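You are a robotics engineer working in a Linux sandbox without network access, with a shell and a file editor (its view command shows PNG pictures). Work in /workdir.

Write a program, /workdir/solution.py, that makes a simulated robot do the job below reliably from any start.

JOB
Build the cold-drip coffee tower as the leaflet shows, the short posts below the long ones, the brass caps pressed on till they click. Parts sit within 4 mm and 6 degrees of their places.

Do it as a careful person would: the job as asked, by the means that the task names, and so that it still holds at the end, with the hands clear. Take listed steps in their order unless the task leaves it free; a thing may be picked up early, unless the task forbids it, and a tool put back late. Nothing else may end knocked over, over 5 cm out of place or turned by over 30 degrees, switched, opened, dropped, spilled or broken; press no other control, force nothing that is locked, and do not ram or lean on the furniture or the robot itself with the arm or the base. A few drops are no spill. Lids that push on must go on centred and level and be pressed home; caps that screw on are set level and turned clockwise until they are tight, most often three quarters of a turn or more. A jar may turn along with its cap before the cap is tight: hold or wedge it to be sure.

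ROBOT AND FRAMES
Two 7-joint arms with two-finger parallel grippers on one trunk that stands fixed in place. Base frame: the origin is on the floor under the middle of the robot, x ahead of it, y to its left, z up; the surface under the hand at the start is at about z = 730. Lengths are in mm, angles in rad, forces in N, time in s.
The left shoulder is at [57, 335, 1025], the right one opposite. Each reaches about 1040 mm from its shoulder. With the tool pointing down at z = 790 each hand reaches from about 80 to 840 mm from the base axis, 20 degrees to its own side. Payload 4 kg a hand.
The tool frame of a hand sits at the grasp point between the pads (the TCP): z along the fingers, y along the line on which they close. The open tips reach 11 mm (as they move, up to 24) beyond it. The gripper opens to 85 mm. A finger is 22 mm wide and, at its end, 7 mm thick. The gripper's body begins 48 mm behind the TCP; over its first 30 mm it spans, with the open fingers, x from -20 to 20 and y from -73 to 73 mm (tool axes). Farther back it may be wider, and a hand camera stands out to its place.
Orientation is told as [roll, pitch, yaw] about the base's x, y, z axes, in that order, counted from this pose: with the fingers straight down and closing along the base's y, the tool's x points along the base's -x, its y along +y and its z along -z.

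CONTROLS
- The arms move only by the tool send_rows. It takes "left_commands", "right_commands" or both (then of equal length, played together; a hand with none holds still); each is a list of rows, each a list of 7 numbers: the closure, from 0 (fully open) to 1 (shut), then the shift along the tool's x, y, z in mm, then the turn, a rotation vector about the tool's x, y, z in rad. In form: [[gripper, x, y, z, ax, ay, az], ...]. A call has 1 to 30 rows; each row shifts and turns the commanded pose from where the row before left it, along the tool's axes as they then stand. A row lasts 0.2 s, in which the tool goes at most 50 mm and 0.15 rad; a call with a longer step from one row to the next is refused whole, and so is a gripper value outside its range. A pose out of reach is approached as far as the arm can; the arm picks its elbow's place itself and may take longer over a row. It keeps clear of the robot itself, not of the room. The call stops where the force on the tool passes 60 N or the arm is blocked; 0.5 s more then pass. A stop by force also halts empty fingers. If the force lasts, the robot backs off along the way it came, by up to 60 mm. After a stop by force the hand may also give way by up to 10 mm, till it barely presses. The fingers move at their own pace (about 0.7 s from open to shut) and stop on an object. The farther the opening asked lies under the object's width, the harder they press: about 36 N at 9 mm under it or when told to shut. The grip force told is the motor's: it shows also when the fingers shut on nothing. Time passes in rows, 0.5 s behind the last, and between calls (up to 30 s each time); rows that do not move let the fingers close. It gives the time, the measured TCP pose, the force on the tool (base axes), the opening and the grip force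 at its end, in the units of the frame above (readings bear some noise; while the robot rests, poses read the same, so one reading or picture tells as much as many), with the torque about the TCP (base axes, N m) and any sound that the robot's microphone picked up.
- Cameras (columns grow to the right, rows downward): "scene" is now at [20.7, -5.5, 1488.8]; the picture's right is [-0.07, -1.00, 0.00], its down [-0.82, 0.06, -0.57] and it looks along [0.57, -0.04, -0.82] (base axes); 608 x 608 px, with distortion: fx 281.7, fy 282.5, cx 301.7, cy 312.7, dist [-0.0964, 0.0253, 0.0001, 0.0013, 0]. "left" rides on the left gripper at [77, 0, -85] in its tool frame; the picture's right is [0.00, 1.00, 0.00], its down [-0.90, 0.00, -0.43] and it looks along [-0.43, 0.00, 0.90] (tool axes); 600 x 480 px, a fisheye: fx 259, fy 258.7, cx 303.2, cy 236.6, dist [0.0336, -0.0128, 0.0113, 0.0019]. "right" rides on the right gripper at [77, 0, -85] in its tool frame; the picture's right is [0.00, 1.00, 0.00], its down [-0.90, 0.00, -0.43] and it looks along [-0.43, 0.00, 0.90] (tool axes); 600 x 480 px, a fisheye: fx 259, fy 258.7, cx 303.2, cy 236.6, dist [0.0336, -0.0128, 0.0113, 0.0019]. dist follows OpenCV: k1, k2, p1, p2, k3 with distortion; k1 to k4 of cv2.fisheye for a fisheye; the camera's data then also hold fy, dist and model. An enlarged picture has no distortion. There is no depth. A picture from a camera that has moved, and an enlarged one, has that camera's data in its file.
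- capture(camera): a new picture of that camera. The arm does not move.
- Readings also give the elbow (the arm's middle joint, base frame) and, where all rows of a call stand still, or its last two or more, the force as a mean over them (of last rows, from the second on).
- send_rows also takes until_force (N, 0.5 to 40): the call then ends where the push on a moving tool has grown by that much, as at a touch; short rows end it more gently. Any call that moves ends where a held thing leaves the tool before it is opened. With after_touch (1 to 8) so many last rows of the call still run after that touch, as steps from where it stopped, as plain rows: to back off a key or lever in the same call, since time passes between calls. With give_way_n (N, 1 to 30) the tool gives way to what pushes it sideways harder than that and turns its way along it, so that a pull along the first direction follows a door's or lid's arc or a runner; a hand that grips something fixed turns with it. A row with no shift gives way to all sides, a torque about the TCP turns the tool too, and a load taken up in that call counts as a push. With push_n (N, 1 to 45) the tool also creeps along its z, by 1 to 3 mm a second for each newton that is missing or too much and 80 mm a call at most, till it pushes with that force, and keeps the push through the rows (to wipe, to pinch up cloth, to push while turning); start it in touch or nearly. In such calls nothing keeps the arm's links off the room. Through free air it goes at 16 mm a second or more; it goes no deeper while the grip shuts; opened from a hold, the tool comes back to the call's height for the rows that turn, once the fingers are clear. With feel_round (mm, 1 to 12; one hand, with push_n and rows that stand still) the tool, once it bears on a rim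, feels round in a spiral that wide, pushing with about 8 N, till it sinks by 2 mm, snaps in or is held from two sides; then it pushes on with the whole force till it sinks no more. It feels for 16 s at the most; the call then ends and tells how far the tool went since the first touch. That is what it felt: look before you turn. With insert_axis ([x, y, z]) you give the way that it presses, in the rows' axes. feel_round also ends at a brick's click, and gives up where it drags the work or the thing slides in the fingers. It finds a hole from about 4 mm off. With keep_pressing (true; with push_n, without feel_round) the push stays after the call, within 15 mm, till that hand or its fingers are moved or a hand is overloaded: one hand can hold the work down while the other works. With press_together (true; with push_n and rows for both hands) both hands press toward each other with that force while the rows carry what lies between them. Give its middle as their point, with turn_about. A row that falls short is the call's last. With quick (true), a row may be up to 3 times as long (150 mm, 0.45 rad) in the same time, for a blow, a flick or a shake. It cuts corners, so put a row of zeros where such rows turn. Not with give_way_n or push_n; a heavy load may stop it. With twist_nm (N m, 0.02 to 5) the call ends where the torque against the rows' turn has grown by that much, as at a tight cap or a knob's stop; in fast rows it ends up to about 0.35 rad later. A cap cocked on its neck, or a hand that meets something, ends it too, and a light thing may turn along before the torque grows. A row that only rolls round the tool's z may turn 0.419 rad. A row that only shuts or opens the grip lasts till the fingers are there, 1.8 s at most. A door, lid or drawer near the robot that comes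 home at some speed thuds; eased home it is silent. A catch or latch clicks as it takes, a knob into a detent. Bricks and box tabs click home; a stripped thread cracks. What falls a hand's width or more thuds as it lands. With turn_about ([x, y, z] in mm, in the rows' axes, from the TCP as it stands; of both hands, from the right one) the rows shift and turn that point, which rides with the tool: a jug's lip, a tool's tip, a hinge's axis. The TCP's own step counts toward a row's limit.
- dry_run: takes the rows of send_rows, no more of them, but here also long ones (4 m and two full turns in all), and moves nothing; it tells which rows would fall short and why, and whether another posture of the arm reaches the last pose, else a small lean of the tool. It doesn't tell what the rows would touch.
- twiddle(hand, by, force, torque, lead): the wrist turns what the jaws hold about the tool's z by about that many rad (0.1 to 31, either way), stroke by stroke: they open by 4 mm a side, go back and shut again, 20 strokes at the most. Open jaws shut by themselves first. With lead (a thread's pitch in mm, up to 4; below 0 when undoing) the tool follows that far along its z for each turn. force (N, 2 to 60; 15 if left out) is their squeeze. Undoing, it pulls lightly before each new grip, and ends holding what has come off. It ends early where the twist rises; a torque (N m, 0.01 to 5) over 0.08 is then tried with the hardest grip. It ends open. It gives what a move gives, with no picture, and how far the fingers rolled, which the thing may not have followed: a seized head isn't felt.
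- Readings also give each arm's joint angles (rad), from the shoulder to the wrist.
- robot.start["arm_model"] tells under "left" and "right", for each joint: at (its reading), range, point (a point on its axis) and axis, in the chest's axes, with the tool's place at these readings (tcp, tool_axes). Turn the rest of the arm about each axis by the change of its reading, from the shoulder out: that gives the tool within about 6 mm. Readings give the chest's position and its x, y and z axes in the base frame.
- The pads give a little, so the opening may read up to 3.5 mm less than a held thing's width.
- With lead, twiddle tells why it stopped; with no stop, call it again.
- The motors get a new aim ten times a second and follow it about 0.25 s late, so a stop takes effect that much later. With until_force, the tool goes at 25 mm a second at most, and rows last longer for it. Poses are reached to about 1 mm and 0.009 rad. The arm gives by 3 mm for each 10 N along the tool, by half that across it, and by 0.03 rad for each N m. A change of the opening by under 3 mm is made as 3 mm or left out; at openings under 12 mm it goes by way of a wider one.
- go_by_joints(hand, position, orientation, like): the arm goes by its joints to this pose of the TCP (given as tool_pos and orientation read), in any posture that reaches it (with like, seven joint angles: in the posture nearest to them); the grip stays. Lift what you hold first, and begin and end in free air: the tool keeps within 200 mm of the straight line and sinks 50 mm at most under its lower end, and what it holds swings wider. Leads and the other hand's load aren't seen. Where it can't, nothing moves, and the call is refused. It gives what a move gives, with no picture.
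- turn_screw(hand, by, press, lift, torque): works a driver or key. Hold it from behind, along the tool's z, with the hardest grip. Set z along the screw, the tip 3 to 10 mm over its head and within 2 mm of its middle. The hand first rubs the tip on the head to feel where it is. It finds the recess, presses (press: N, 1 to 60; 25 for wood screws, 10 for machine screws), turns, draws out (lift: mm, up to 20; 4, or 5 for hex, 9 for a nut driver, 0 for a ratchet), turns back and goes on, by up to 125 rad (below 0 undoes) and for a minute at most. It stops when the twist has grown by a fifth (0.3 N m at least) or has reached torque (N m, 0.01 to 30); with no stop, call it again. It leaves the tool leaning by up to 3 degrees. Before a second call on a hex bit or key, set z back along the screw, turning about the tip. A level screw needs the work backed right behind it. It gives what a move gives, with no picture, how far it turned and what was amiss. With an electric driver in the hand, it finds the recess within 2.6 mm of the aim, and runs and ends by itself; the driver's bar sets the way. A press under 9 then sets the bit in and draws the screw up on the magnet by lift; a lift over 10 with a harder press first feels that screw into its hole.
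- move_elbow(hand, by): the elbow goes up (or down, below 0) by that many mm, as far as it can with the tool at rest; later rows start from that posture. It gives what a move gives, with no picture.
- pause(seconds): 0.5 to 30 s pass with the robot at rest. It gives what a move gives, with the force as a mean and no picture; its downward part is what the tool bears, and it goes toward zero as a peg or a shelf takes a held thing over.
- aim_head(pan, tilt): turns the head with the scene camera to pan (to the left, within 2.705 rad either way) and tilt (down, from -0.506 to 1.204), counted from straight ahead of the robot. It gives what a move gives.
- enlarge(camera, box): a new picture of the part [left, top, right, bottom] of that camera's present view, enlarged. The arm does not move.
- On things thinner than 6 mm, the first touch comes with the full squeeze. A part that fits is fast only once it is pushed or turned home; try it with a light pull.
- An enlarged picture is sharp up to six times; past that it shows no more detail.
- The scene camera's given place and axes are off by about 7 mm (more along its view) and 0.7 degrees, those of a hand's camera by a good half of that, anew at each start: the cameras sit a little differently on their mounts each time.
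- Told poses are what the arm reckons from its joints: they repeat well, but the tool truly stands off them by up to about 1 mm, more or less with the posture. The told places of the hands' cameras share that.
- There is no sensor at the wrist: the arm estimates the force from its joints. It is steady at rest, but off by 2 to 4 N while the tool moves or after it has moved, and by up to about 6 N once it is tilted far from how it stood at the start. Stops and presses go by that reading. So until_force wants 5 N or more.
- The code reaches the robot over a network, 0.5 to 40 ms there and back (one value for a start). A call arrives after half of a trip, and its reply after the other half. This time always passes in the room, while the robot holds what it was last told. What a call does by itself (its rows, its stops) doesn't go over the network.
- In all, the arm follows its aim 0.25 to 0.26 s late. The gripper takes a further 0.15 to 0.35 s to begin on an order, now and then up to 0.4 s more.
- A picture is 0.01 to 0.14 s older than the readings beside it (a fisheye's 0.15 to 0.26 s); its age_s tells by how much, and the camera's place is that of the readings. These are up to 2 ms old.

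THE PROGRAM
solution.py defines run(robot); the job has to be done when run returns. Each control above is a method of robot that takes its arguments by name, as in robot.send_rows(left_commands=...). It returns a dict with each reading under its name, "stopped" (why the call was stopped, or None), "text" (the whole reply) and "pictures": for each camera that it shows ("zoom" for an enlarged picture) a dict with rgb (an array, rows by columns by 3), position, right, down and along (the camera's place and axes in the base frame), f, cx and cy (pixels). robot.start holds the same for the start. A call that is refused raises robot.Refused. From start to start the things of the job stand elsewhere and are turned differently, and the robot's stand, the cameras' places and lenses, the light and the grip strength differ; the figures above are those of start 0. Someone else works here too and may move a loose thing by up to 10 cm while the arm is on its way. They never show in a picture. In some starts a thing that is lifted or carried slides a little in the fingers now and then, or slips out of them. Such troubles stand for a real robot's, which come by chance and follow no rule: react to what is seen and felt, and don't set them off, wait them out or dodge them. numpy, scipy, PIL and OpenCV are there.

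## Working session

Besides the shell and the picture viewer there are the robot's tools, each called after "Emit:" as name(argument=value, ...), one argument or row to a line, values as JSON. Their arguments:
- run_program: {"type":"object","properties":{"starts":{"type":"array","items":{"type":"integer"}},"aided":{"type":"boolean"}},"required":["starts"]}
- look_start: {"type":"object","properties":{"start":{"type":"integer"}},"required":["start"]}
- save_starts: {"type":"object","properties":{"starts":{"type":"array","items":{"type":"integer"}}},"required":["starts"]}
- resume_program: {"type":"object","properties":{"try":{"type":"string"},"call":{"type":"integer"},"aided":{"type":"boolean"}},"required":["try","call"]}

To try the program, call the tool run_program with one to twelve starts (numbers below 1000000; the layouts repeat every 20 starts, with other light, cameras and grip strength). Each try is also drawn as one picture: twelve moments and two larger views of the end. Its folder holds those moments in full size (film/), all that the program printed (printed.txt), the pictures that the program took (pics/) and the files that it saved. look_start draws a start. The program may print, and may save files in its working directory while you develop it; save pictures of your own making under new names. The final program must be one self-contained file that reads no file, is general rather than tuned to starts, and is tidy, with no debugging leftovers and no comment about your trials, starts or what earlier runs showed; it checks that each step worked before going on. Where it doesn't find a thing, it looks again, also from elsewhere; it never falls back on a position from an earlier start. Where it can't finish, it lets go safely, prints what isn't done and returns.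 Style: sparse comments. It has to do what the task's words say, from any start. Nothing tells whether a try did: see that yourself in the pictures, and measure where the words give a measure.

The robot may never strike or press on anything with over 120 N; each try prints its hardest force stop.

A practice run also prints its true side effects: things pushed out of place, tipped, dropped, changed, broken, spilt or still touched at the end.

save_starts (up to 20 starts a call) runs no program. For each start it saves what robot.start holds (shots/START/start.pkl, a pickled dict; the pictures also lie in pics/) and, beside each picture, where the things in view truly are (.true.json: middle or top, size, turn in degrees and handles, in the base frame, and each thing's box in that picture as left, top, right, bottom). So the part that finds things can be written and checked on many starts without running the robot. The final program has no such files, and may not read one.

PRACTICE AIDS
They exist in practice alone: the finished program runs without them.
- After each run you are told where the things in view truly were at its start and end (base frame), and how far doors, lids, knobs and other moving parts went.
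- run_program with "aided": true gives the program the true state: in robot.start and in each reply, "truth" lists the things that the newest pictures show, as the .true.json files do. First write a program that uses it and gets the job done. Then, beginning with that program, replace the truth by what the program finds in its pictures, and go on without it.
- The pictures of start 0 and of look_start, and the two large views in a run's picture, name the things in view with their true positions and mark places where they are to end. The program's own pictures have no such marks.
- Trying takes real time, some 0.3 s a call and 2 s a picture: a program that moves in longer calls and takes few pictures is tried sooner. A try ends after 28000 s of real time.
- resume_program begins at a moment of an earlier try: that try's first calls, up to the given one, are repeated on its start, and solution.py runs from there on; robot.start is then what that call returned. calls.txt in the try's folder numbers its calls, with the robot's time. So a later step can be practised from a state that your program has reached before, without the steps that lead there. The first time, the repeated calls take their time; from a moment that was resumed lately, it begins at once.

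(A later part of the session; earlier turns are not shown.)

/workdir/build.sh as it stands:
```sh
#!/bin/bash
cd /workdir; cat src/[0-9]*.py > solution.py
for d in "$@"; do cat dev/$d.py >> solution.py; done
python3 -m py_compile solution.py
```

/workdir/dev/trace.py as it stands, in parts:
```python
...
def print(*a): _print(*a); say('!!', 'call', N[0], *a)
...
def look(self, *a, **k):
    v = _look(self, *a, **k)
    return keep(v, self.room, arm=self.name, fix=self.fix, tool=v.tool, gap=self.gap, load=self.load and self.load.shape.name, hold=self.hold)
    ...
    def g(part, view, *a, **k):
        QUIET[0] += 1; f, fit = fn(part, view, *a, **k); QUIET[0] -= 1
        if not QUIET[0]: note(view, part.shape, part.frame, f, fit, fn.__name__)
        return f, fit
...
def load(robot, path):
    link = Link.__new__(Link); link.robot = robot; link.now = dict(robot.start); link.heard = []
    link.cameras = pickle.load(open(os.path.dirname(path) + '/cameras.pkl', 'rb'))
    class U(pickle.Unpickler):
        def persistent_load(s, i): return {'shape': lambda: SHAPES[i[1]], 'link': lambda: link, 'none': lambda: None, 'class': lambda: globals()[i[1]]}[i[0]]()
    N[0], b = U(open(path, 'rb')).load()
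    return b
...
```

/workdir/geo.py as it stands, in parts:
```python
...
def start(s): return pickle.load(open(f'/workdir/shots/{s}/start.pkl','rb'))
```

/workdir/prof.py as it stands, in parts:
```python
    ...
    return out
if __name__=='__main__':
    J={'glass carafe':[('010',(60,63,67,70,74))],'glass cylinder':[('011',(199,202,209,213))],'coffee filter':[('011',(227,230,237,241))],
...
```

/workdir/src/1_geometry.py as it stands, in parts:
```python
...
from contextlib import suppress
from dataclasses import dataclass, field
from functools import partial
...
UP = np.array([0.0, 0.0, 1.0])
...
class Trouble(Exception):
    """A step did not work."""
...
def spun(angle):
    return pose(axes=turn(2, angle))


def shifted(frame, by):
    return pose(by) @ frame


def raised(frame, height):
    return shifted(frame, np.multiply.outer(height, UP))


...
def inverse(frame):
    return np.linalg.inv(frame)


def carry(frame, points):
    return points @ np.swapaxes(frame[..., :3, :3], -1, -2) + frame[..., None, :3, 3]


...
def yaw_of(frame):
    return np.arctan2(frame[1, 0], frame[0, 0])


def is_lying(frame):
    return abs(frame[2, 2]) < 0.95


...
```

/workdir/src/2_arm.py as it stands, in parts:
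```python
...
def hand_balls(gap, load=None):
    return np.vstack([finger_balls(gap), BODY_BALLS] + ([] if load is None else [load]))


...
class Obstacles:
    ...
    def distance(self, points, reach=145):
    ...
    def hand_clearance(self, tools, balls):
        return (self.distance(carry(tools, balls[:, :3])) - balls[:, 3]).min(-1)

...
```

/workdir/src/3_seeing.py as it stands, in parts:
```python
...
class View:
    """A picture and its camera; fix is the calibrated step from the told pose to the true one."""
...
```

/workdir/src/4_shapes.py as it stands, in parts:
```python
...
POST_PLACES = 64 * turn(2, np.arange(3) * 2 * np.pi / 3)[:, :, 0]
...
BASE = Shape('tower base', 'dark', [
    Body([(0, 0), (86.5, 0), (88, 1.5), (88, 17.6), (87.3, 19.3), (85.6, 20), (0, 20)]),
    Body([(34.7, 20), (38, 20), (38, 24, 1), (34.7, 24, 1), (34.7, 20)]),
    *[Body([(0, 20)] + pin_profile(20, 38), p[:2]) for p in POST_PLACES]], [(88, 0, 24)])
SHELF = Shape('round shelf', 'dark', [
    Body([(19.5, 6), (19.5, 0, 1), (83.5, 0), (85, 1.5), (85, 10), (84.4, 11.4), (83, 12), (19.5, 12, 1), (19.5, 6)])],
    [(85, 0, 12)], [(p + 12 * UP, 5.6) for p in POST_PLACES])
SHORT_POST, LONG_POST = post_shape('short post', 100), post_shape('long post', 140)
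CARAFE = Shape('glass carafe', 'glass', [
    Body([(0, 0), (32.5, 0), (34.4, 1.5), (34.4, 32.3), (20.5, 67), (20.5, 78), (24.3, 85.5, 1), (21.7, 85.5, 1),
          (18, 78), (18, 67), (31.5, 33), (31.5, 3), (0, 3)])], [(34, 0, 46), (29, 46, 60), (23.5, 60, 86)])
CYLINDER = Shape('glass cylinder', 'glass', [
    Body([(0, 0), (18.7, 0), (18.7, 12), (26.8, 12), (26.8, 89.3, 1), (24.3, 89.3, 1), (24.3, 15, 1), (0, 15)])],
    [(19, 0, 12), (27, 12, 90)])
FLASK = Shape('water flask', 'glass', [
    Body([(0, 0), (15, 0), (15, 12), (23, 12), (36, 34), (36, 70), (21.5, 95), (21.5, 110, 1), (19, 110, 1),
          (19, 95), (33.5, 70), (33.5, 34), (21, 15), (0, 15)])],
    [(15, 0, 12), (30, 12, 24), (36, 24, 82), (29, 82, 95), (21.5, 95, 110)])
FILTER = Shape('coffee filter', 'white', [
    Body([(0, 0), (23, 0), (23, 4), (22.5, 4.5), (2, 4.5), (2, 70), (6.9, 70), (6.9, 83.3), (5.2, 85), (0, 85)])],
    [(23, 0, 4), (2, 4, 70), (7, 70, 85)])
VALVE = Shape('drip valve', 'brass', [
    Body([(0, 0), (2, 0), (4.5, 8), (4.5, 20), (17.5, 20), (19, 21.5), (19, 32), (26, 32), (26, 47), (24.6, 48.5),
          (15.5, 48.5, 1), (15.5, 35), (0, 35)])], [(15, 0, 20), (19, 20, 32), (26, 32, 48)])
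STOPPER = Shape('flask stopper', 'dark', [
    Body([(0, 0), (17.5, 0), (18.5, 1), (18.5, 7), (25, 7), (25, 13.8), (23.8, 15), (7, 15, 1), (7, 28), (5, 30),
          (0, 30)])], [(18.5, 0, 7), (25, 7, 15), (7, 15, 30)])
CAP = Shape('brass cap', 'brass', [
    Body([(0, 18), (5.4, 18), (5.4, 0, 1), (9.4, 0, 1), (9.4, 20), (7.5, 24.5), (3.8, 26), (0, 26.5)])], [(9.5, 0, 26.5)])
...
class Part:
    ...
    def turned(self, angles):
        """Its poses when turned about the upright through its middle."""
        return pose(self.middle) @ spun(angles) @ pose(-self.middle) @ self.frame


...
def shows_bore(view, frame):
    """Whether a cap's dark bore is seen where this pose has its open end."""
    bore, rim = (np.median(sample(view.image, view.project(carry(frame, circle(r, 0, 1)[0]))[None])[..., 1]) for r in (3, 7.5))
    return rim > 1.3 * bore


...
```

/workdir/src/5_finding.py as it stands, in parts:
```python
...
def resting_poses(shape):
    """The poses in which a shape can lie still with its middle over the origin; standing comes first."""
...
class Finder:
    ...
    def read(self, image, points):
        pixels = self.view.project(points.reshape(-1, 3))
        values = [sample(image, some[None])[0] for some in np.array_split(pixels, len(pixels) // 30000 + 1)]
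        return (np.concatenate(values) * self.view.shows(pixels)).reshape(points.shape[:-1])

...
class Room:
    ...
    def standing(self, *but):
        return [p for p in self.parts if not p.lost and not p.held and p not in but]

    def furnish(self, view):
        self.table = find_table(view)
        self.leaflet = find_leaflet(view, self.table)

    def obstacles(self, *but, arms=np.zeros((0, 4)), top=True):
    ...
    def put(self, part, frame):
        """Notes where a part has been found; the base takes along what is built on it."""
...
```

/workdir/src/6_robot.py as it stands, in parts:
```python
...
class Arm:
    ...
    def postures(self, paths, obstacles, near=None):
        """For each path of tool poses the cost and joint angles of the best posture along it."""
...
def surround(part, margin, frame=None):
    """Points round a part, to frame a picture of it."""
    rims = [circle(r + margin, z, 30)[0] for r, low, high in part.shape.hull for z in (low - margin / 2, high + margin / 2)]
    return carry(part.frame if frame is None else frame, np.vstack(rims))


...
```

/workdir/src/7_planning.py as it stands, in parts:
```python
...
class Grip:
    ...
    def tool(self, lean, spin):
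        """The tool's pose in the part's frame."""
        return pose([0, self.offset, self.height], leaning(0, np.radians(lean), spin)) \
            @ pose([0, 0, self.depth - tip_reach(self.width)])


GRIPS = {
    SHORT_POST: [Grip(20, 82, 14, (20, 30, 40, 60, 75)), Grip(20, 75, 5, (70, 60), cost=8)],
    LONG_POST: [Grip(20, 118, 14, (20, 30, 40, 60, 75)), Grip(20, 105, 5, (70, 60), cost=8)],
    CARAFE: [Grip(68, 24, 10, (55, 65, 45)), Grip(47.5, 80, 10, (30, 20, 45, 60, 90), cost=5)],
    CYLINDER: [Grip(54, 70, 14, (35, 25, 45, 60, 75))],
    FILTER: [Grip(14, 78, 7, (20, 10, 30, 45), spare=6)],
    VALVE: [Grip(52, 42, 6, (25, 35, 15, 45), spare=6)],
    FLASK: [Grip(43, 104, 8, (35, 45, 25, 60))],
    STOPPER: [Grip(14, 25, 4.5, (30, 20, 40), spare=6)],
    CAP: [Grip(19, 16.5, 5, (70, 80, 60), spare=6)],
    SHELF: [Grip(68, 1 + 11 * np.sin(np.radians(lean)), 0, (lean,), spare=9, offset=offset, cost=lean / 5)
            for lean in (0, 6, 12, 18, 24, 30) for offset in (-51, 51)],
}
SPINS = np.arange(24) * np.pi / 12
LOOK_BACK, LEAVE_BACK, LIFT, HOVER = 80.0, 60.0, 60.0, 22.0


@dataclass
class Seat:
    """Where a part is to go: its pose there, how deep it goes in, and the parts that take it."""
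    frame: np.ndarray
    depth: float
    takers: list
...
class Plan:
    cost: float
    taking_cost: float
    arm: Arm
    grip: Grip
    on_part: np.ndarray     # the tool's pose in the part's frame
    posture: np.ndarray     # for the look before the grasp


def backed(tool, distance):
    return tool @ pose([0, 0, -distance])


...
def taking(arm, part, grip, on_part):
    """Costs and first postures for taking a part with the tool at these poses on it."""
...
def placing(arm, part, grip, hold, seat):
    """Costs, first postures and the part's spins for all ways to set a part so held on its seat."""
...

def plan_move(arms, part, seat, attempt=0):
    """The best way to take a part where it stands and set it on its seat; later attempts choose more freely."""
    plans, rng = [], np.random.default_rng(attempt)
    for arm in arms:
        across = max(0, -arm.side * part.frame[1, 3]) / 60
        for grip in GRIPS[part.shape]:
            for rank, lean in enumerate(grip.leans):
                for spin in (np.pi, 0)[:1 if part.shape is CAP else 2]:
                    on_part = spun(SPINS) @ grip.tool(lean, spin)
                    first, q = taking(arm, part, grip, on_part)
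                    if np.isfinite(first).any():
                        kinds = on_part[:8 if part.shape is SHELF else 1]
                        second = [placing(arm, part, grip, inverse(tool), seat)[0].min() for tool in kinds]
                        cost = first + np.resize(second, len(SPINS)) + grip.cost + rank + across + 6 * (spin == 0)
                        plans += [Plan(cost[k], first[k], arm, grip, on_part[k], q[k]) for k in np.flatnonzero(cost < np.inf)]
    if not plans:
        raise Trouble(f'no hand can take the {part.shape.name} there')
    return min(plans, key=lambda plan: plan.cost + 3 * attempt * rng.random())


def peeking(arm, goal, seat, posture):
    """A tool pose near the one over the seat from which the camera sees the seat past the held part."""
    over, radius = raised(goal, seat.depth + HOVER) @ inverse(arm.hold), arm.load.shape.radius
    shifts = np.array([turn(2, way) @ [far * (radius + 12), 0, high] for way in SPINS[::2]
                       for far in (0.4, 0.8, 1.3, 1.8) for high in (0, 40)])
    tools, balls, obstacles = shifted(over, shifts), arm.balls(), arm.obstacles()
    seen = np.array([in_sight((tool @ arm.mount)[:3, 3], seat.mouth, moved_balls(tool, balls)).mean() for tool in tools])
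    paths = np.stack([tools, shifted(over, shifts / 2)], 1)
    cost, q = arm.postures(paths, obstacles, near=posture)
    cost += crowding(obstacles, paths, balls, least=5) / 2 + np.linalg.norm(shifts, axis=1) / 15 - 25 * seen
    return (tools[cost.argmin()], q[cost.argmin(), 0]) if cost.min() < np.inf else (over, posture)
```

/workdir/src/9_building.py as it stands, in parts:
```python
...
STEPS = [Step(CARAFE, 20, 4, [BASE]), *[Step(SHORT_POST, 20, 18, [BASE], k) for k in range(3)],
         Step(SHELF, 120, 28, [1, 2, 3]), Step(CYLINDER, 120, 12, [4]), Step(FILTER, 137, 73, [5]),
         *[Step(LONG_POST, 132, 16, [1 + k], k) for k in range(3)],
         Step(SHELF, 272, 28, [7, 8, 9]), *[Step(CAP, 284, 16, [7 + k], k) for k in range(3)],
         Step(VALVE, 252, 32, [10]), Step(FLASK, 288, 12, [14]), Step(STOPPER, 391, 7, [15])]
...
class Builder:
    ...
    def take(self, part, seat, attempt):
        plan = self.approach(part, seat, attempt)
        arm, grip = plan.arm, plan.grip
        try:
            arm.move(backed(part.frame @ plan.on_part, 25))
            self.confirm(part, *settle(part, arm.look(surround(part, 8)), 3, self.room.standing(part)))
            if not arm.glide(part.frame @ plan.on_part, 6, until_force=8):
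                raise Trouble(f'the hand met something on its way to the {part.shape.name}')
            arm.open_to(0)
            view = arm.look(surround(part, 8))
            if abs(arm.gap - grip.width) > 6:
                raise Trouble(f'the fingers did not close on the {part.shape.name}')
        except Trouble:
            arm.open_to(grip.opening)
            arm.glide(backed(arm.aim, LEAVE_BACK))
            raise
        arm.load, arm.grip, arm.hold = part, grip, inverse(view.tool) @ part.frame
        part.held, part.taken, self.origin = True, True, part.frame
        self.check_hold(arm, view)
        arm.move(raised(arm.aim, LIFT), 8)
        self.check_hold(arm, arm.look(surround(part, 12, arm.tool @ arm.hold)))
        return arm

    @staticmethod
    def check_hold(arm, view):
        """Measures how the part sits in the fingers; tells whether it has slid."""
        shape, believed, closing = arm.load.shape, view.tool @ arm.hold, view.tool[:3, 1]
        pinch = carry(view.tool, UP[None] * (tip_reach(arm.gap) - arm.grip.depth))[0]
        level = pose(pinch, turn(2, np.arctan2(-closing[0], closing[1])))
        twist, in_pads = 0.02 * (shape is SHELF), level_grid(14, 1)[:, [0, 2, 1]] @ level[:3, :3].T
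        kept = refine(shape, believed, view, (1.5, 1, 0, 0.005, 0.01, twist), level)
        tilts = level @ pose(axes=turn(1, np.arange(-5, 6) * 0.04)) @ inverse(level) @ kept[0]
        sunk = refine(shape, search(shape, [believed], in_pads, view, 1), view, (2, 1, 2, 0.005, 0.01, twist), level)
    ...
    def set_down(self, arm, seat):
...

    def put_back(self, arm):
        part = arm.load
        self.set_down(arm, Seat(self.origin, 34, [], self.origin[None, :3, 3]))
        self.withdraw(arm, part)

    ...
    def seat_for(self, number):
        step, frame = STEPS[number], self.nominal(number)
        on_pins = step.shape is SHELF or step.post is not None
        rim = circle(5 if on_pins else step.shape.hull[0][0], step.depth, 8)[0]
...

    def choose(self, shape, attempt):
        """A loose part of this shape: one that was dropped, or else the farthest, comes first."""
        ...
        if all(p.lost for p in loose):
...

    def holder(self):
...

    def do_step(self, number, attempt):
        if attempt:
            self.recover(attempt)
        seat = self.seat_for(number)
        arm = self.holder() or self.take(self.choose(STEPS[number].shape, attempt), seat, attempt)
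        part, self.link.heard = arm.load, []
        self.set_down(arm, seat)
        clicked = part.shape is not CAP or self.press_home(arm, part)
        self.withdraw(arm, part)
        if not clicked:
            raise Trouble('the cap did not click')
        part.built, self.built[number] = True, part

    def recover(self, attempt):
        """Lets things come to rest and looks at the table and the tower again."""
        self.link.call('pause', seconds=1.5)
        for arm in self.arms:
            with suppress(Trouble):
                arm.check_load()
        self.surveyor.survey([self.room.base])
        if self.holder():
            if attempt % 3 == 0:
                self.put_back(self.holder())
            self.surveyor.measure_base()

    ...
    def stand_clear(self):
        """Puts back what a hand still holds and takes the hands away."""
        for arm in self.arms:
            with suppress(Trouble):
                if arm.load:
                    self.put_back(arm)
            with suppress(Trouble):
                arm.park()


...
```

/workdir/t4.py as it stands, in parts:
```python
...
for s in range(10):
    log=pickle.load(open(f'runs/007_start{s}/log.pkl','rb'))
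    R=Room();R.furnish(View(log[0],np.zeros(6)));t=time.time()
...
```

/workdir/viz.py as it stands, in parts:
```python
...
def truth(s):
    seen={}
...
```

```bash
cd /workdir && python3 - <<'E'
def sub(path, a, b):
    s=open(path).read(); assert s.count(a)>=1, (path,a); open(path,'w').write(s.replace(a,b,1))
p='src/7_planning.py'
s=open(p).read();a=s.index('GRIPS = {');b=s.index('SPINS = ')
s=s[:a]+'''GRIPS = {
    SHORT_POST: [Grip(20, 82, 14, (20, 30, 40, 60, 75)), Grip(20, 75, 5, (70, 60), cost=8)],
    LONG_POST: [Grip(20, 118, 14, (20, 30, 40, 60, 75)), Grip(20, 105, 5, (70, 60), cost=8)],
    CARAFE: [Grip(68, 24, 10, (55, 65, 45)), Grip(47.5, 80, 10, (30, 20, 45, 60, 90), cost=5)],
    CYLINDER: [Grip(54, 70, 14, (35, 25, 45, 60, 75))],
    FILTER: [Grip(14, 78, 7, (20, 10, 30, 45), spare=6)],
    VALVE: [Grip(52, 42, 6, (25, 35, 15, 45), spare=6), Grip(52, 46, 5, (60,), spare=6, cost=8)],
    FLASK: [Grip(72, 56, 10, (60, 70, 80)), Grip(43, 108, 6, (35, 45, 25, 60), cost=5)],
    STOPPER: [Grip(14, 25, 4.5, (30, 20, 40), spare=6), Grip(50, 12, 5, (45, 60, 75), cost=8)],
    CAP: [Grip(19, 16.5, 5, (70, 80, 60), spare=6)],
    SHELF: [Grip(68, 1 + 11 * np.sin(np.radians(lean)), 0, (lean,), spare=9, offset=offset, cost=lean / 5)
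            for lean in (0, 6, 12, 18, 24, 30) for offset in (-51, 51)],
}
# Further grips that serve only to turn a part round on the table.
TURNING_GRIPS = {
    SHORT_POST: [Grip(20, 60, 5, (90, 105, 120))], LONG_POST: [Grip(20, 80, 5, (90, 105, 120))],
    CARAFE: [Grip(68, 20, 8, (90, 120, 135))], CYLINDER: [Grip(54, 45, 8, (90, 120, 135))],
    FILTER: [Grip(14, 78, 3, (75, 90, 105))], VALVE: [Grip(52, 36, 4, (90, 120, 135))],
    FLASK: [Grip(72, 50, 8, (90, 120))], STOPPER: [Grip(50, 9, 3, (90, 120))],
    CAP: [Grip(19, 11, 5, (90, 105, 115), spare=6)], SHELF: [],
}
'''+s[b:]
s=s.replace("    taking_cost: float\n","    taking_cost: float\n    seat: Seat\n")
a=s.index('def plan_move(');b=s.index('def peeking(')
s=s[:a]+'''def plans_for(arms, part, seat):
    """All ways to take a part where it is and set it on a seat."""
    plans = []
    for arm in arms:
        across = max(0, -arm.side * part.frame[1, 3]) / 60
        for grip in GRIPS[part.shape] + ([] if seat.takers else TURNING_GRIPS[part.shape]):
            for rank, lean in enumerate(grip.leans):
                for spin in (np.pi,) if part.shape is CAP and seat.takers else (np.pi, 0):
                    on_part = spun(SPINS) @ grip.tool(lean, spin)
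                    first, q = taking(arm, part, grip, on_part)
                    if np.isfinite(first).any():
                        kinds = on_part[:8 if part.shape is SHELF else 1]
                        second = [placing(arm, part, grip, inverse(tool), seat)[0].min() for tool in kinds]
                        cost = first + np.resize(second, len(SPINS)) + grip.cost + rank + across + 6 * (spin == 0)
                        plans += [Plan(cost[k], first[k], seat, arm, grip, on_part[k], q[k]) for k in np.flatnonzero(cost < np.inf)]
    return plans


def table_seat(frame):
    return Seat(frame, 34, [], frame[None, :3, 3])


def spare_seats(room, part):
    """Roomy spots on the table for a part: standing, or else lying with its top toward the robot."""
    frame, (deep, wide) = room.table
    spots = carry(frame, np.array([(x, y, 0) for x in np.arange(80 - deep, -40, 20) for y in np.arange(130 - wide, wide - 80, 20)]))
    space = room.obstacles(part, top=False).distance(spots + 15 * UP) - part.shape.radius
    worth = np.minimum(space, 80) - np.abs(spots[:, 0] - 540) / 10 - np.abs(np.abs(spots[:, 1]) - 230) / 15 \\
        + np.minimum(np.linalg.norm(spots - room.base.frame[:3, 3], axis=1), 260) / 5
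    best = [np.where(side * spots[:, 1] > 0, worth, -999).argmax() for side in (1, -1)]
    best = sorted([k for k in best if space[k] > 15], key=lambda k: -worth[k])
    standing, *others = resting_poses(part.shape)
    rests = ([] if part.shape is CAP else [standing]) + [spun(np.pi) @ rest for rest in others if is_lying(rest)][:1]
    return [table_seat(shifted(rest, spots[k])) for rest in rests for k in best]


def plan_move(arms, part, seat, attempt):
    """The best way to bring a part to its seat, or else to a spot from which that is easier."""
    plans, rng = plans_for(arms, part, seat), np.random.default_rng(attempt)
    for spare in spare_seats(arms[0].room, part):
        if min([plan.cost for plan in plans], default=np.inf) > DETOUR_COST + 12:
            plans += [replace(plan, cost=plan.cost + DETOUR_COST) for plan in plans_for(arms, part, spare)]
    if not plans:
        raise Trouble(f'no hand can take the {part.shape.name} there')
    return min(plans, key=lambda plan: plan.cost + 3 * attempt * rng.random())


'''+s[b:]
s=s.replace("LOOK_BACK, LEAVE_BACK, LIFT, HOVER = 80.0, 60.0, 60.0, 22.0\n","LOOK_BACK, LEAVE_BACK, LIFT, HOVER = 80.0, 60.0, 60.0, 22.0\nDETOUR_COST = 20\n")
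open(p,'w').write(s)
sub('src/1_geometry.py','import dataclass, field','import dataclass, field, replace')
p='src/9_building.py'
sub(p,"        self.check_hold(arm, arm.look(surround(part, 12, arm.tool @ arm.hold)))\n        return arm\n","""        self.check_hold(arm, arm.look(surround(part, 12, arm.tool @ arm.hold)))
        return plan

    def fetch(self, part, seat, attempt):
        \"\"\"Takes a part so that it can go on its seat, turning it round on the table first if need be.\"\"\"
        for _ in range(3):
            plan = self.take(part, seat, attempt)
            if plan.seat is seat:
                return plan.arm
            self.put_down(plan.arm, plan.seat)
        raise Trouble(f'the {part.shape.name} cannot be taken so that it goes on its seat')
""")
sub(p,"""    def put_back(self, arm):
        part = arm.load
        self.set_down(arm, Seat(self.origin, 34, [], self.origin[None, :3, 3]))
""","""    def put_down(self, arm, seat):
        part = arm.load
        self.set_down(arm, seat)
""")
sub(p,"self.holder() or self.take(","self.holder() or self.fetch(")
sub(p,"self.put_back(self.holder())","self.put_down(self.holder(), self.origin)")
sub(p,"self.put_back(arm)","self.put_down(arm, self.origin)")
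sub(p,"= True, True, part.frame","= True, True, table_seat(part.frame)")
sub('src/4_shapes.py',"rim > 1.3 * bore","rim > 1.4 * bore")
E
./build.sh; cat > t5.py <<'E'
"""planner test on true layouts; caps tried in both directions"""
from viz import *
import time,sys,solution as S
from geo import start
cv2.setNumThreads(1)
class Rb:
    def __init__(s,k): s.start=start(k)
def setup(s):
    b=Builder(Rb(s));R=b.room;lg=f'runs/007_start{s}/log.pkl'
    R.furnish(View(pickle.load(open(lg,'rb'))[0] if s<10 else b.link.cameras['scene'],np.zeros(6)))
    for t in truth(s):
        p=next(p for p in R.parts if p.shape is t.shape and p.lost);R.put(p,t.frame)
    b.post_places=POST_PLACES[np.argsort(-carry(R.base.frame,POST_PLACES)[:,0])]
    return b
if __name__=='__main__':
  for s in map(int,sys.argv[1:]):
    b=setup(s);R=b.room;out=[]
    for n,st in enumerate(STEPS):
        seat=b.seat_for(n);c=[p for p in R.parts if p.shape is st.shape and not p.built];ok=[p for p in c if not p.lost]
        p=b.choose(st.shape,0) if ok else c[0]
        for flip in ((0,np.pi) if st.shape is CAP else (0,)) if ok else ():
            p.frame=p.turned(flip);f0=p.frame;txt=''
            try:
                for _ in range(3):
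                    pl=plan_move(b.arms,p,seat,0);txt+='%s%.0f/%d'%(pl.arm.name[0],pl.cost,round(np.degrees(np.arccos(-pl.on_part[2,2]))))
                    if pl.seat is seat: break
                    p.frame=pl.seat.frame;txt+='>'
            except Trouble as e: txt+='NONE'
            out.append(st.shape.name.split()[-1][:4]+':'+txt);p.frame=f0
        p.frame,p.built,p.lost=seat.frame,True,False;b.built[n]=p
    print(s,' '.join(out),flush=True)
E
export OMP_NUM_THREADS=1; time (python3 t5.py 0 1 2 3 4 5 6 7 8 9 > my/p1.txt 2>&1 & python3 t5.py 10 11 12 13 14 15 16 17 18 19 > my/p2.txt 2>&1; wait); cat my/p1.txt my/p2.txt
```

```text
0 cara:r6/30 post:l2/20 post:l2/20 post:l2/20 shel:l1/0 cyli:r1/35 filt:r7/45 post:l2/20 post:l1/20 post:l1/20 shel:r1/0 cap:l11/80 cap:l21/90>l9/70 valv:r1/25 flas:r2/60 stop:r1/30
1 cara:r6/30 post:l2/20 post:l2/20 post:l2/20 shel:l1/0 cyli:r2/35 filt:r1/20 post:l1/20 post:l1/20 post:l1/20 shel:r1/0 cap:l10/80 cap:l10/80 valv:r1/25 flas:r2/60 stop:r1/30
2 cara:r6/30 post:l2/20 post:l2/20 post:l2/20 shel:l1/0 cyli:r1/35 filt:r1/20 post:l2/20 post:l1/20 post:l1/20 shel:r1/0 cap:l10/80 cap:l10/80 valv:r5/45 flas:r2/60 stop:r1/30
3 cara:r6/30 post:l2/20 post:l2/20 post:l2/20 shel:l1/0 cyli:r1/35 filt:r1/20 post:l1/20 post:l1/20 post:l1/20 shel:r1/0 cap:l10/80 cap:r25/105>r9/70 valv:r1/25 flas:r2/60 stop:r1/30
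4 cara:r6/30 post:l2/20 post:l2/20 post:l2/20 shel:r1/0 cyli:r1/35 filt:r1/20 post:l1/20 post:l1/20 post:l1/20 shel:l4/12 cap:l13/80 cap:l11/80 valv:r2/25 flas:r2/60 stop:r1/30
5 cara:r6/30 post:l3/20 post:l3/20 post:l5/20 shel:r1/0 cyli:r1/35 filt:r1/20 post:l2/20 post:l2/20 post:l1/20 shel:l1/0 cap:l15/80 cap:l10/80 valv:r12/15 flas:r2/60 stop:r1/30
6 cara:r6/30 post:l2/20 post:l2/20 post:l1/20 shel:r7/24 cyli:r1/35 filt:r1/20 post:l1/20 post:l1/20 post:l1/20 shel:l1/0 cap:l10/80 cap:l10/80 valv:r2/25 flas:r2/60 stop:r1/30
7 cara:r6/30 post:l2/20 post:l3/20 post:l2/20 shel:r1/0 cyli:r2/35 filt:r1/20 post:l1/20 post:l1/20 post:l1/20 shel:l1/0 cap:l10/80 cap:l28/105>l9/70 valv:r4/35 flas:r2/60 stop:r1/30
8 cara:l6/30 post:l8/20 post:l7/20 post:l2/20 shel:l1/0 cyli:r2/35 filt:r1/20 post:l1/20 post:l1/20 post:l1/20 shel:r1/0 cap:l10/80 cap:l10/80 valv:r9/15 flas:r2/60 stop:r1/30
9 cara:r6/30 post:l2/20 post:l2/20 post:l2/20 shel:r1/0 cyli:r1/35 filt:r1/20 post:l3/30 post:l1/20 post:l1/20 shel:l6/18 cap:l10/80 cap:l10/80 valv:r3/25 flas:r2/60 stop:r1/30
10 cara:r6/30 post:l4/30 post:l4/20 post:l2/20 shel:r1/0 cyli:r1/35 filt:r1/20 post:l3/30 post:l2/30 post:l1/20 shel:r5/6 cap:l11/80 cap:l10/80 valv:r1/25 flas:r2/60 stop:r11/40
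11 cara:r6/30 post:l2/20 post:l1/20 post:l1/20 shel:r1/0 cyli:r1/35 filt:r1/20 post:l1/20 post:l1/20 post:l1/20 shel:l3/6 cap:l10/80 cap:l10/80 valv:r1/25 flas:r2/60 stop:r1/30
12 cara:r6/30 post:l2/20 post:l2/20 post:l3/20 shel:r1/0 cyli:r1/35 filt:r1/20 post:l1/20 post:l1/20 post:l1/20 shel:l1/0 cap:l10/80 cap:l10/80 valv:r9/15 flas:r2/60 stop:r1/30
13 cara:r6/30 post:l1/20 post:l2/20 post:l2/20 shel:l1/0 cyli:r1/35 filt:r1/20 post:l1/20 post:l1/20 post:l1/20 shel:r3/12 cap:l10/80 cap:l10/80 valv:r1/25 flas:r2/60 stop:r1/30
14 cara:r6/30 post:l1/20 post:l2/20 post:l2/20 shel:r1/0 cyli:r1/35 filt:r1/20 post:l1/20 post:l1/20 post:l1/20 shel:l2/6 cap:l10/80 cap:l10/80 valv:r1/25 flas:r2/60 stop:r1/30
15 cara:r6/30 post:l1/20 post:l2/20 post:l2/20 shel:l1/0 cyli:r1/35 filt:r1/20 post:l2/30 post:l1/20 post:l1/20 shel:r4/18 cap:l10/80 cap:l10/80 valv:NONE flas:r2/60 stop:r2/30
16 cara:r6/30 post:l2/20 post:l3/20 post:l2/20 shel:r3/6 cyli:r1/35 filt:r1/20 post:l1/20 post:l1/20 post:l1/20 shel:l1/0 cap:l10/80 cap:l11/80 valv:r4/25 flas:r2/60 stop:r1/30
17 cara:r6/30 post:l3/20 post:l3/20 post:l2/20 shel:l1/0 cyli:r1/35 filt:r1/20 post:l1/20 post:l1/20 post:l1/20 shel:r1/0 cap:l11/80 cap:l10/80 valv:r11/15 flas:r2/60 stop:r1/30
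18 cara:r6/30 post:r3/20 post:l2/20 post:l2/20 shel:l1/0 cyli:r1/35 filt:r1/20 post:l2/20 post:l1/20 post:l1/20 shel:r1/0 cap:r10/80 cap:r10/80 valv:r1/25 flas:r2/60 stop:r1/30
19 cara:r6/30 post:l2/20 post:l2/20 post:l3/20 shel:r1/0 cyli:r1/35 filt:r1/20 post:l1/20 post:l1/20 post:l1/20 shel:l1/0 cap:l11/80 cap:l10/80 valv:r2/25 flas:r2/60 stop:r1/30
real	4m13.960s
user	8m12.303s
sys	0m1.057s
```

```bash
cd /workdir; cat > t10.py <<'E'
from t5 import *
b=setup(15);R=b.room
print(R.table[0][:3,3],R.table[1],np.degrees(yaw_of(R.table[0])))
for p in R.standing():
    if p.shape in(VALVE,FLASK,BASE,STOPPER): print(p.shape.name,p.frame[:3,3])
v=[p for p in R.parts if p.shape is VALVE][0]
for p in R.parts:
    if p.shape not in(VALVE,FLASK,BASE,STOPPER): p.lost=True
arm=b.arms[1];g=GRIPS[VALVE][0];ob=arm.obstacles(v,top=False)
for lean in (5,15,25,35,45):
  for spin in (np.pi,0):
    t=v.frame@spun(SPINS)@g.tool(lean,spin)
    paths=np.stack([backed(t,80),backed(t,26),t,raised(t,20),raised(t,60)],1)
    c,q=arm.postures(paths[:,[0,2,4]],ob);cl=ob.hand_clearance(paths,hand_balls(g.opening)).min(1)
    print(lean,int(spin),' '.join(('%3.0f'%x if np.isfinite(y) else '(%.0f)'%x) if x>-3 else '  .' for x,y in zip(cl,c)))
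E
python3 t10.py
```

```text
[816.13302627   5.86666322 730.        ] [365.0238944  478.18198771] 0.6437457203865046
tower base [687.  10. 730.]
drip valve [ 735. -441.  730.]
flask stopper [ 543. -339.  730.]
water flask [ 737. -365.  756.]
5 3   .   .   .   .   .   .   .   .   .   .   .   .   .   .   .   .   .   .   .   .   .   .   .   .
5 0   .   .   .   .   .   .   .   .   .   .   .   .   .   .   .   .   .   .   .   .   .   .   .   .
15 3   .   .   .   .   .   .   .   .   .   .   .   .   .   .   .   .   .   .   .   .   .   .   .   .
15 0   .   .   .   .   .   .   .   .   .   .   .   .   .   .   .   .   .   .   .   .   .   .   .   .
25 3   .   .   .   .   .   .   .   .   .   .   .   .   .   .   .   .   .   .   .   .   .   .   .   .
25 0   .   .   .   .   .   .   .   .   .   .   .   .   .   .   .   .   .   .   .   .   .   .   .   .
35 3   .   .   .   .   .   .   .   .   .   .   .   .   .   .   .   .   .   .   .   .   .   .   .   .
35 0   .   .   .   .   .   .   .   .   .   .   .   .   .   .   .   .   .   .   .   .   .   .   .   .
45 3   .   .   .   .   .   .   .   .   .   .   .   .   .   .   .   .   .   .   .   .   .   .   .   .
45 0   .   .   .   .   .   .   .   .   .   .   .   .   .   .   .   .   .   .   .   .   .   .   .   .
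```

View /workdir/shots/15/pics/000_scene.png

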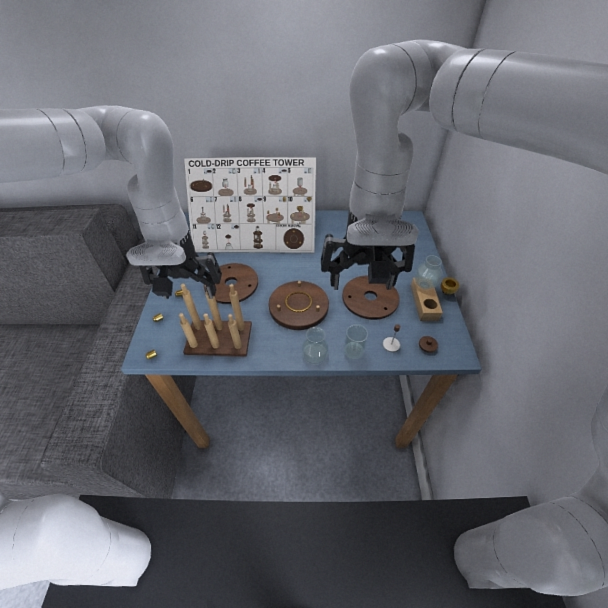

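```bash
cd /workdir && ls -la . src dev && wc -l src/*.py && cat build.sh
```

```text
.:
total 224
drwxr-xr-x 12 agent agent  4096 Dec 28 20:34 .
drwxr-xr-x 22 root  root   4096 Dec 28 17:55 ..
drwx------  3 agent agent  4096 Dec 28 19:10 .config
drwxr-xr-x  2 agent agent  4096 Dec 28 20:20 __pycache__
-rwxr-xr-x  1 agent agent   144 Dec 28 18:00 build.sh
-rw-r--r--  1 agent agent  3235 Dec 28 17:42 cal0.py
-rw-r--r--  1 agent agent  2080 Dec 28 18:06 cal1.py
drwxr-xr-x  2 agent agent  4096 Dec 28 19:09 dev
-rw-r--r--  1 agent agent  1003 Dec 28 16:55 geo.py
-rw-r--r--  1 agent agent  1434 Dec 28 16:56 kin.py
-rw-r--r--  1 agent agent     0 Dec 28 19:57 log.txt
-rw-r--r--  1 agent agent   554 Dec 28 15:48 mont.py
drwxr-xr-x  2 agent agent  4096 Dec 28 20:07 my
drwxr-xr-x  3 agent agent  4096 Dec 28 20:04 old
drwxr-xr-x  2 agent agent  4096 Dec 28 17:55 pics
-rw-r--r--  1 agent agent  2996 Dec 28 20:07 prof.py
drwxr-xr-x 23 agent agent  4096 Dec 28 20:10 runs
drwxr-xr-x 22 agent agent  4096 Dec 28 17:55 shots
-rw-r--r--  1 agent agent  1061 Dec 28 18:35 show.py
-rw-r--r--  1 agent agent   442 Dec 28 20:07 show2.py
-rw-r--r--  1 agent agent  1133 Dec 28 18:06 side.py
-rw-r--r--  1 agent agent 84450 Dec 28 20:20 solution.py
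drwxr-xr-x  2 agent agent  4096 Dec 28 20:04 src
drwxr-xr-x  3 agent agent  4096 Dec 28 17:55 start0
-rw-r--r--  1 agent agent   558 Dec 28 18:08 t1.py
-rw-r--r--  1 agent agent   790 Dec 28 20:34 t10.py
-rw-r--r--  1 agent agent   901 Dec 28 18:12 t2.py
-rw-r--r--  1 agent agent  1470 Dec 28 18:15 t3.py
-rw-r--r--  1 agent agent  1448 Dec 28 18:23 t4.py
-rw-r--r--  1 agent agent  1516 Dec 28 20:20 t5.py
-rw-r--r--  1 agent agent   652 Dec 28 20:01 t6.py
-rw-r--r--  1 agent agent  1565 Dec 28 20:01 t7.py
-rw-r--r--  1 agent agent  1128 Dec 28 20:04 t8.py
-rw-r--r--  1 agent agent  1117 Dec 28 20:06 t9.py
-rw-r--r--  1 agent agent  1443 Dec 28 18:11 viz.py

dev:
total 32
drwxr-xr-x  2 agent agent 4096 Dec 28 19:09 .
drwxr-xr-x 12 agent agent 4096 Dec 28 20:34 ..
-rw-r--r--  1 agent agent 1905 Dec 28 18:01 cal.py
-rw-r--r--  1 agent agent  598 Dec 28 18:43 steps.py
-rw-r--r--  1 agent agent  755 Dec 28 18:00 survey.py
-rw-r--r--  1 agent agent  225 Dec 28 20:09 top.py
-rw-r--r--  1 agent agent 8112 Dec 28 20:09 trace.py

src:
total 108
drwxr-xr-x  2 agent agent  4096 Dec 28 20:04 .
drwxr-xr-x 12 agent agent  4096 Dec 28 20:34 ..
-rw-r--r--  1 agent agent  2373 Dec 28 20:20 1_geometry.py
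-rw-r--r--  1 agent agent  9224 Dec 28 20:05 2_arm.py
-rw-r--r--  1 agent agent  4089 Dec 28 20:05 3_seeing.py
-rw-r--r--  1 agent agent 15594 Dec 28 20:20 4_shapes.py
-rw-r--r--  1 agent agent 15225 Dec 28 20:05 5_finding.py
-rw-r--r--  1 agent agent  9145 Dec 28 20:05 6_robot.py
-rw-r--r--  1 agent agent  8709 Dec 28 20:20 7_planning.py
-rw-r--r--  1 agent agent  6767 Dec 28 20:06 8_surveying.py
-rw-r--r--  1 agent agent 13324 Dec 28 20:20 9_building.py
   94 src/1_geometry.py
  179 src/2_arm.py
   85 src/3_seeing.py
  303 src/4_shapes.py
  281 src/5_finding.py
  196 src/6_robot.py
  173 src/7_planning.py
  121 src/8_surveying.py
  282 src/9_building.py
 1714 total
#!/bin/bash
cd /workdir; cat src/[0-9]*.py > solution.py
for d in "$@"; do cat dev/$d.py >> solution.py; done
python3 -m py_compile solution.py
```

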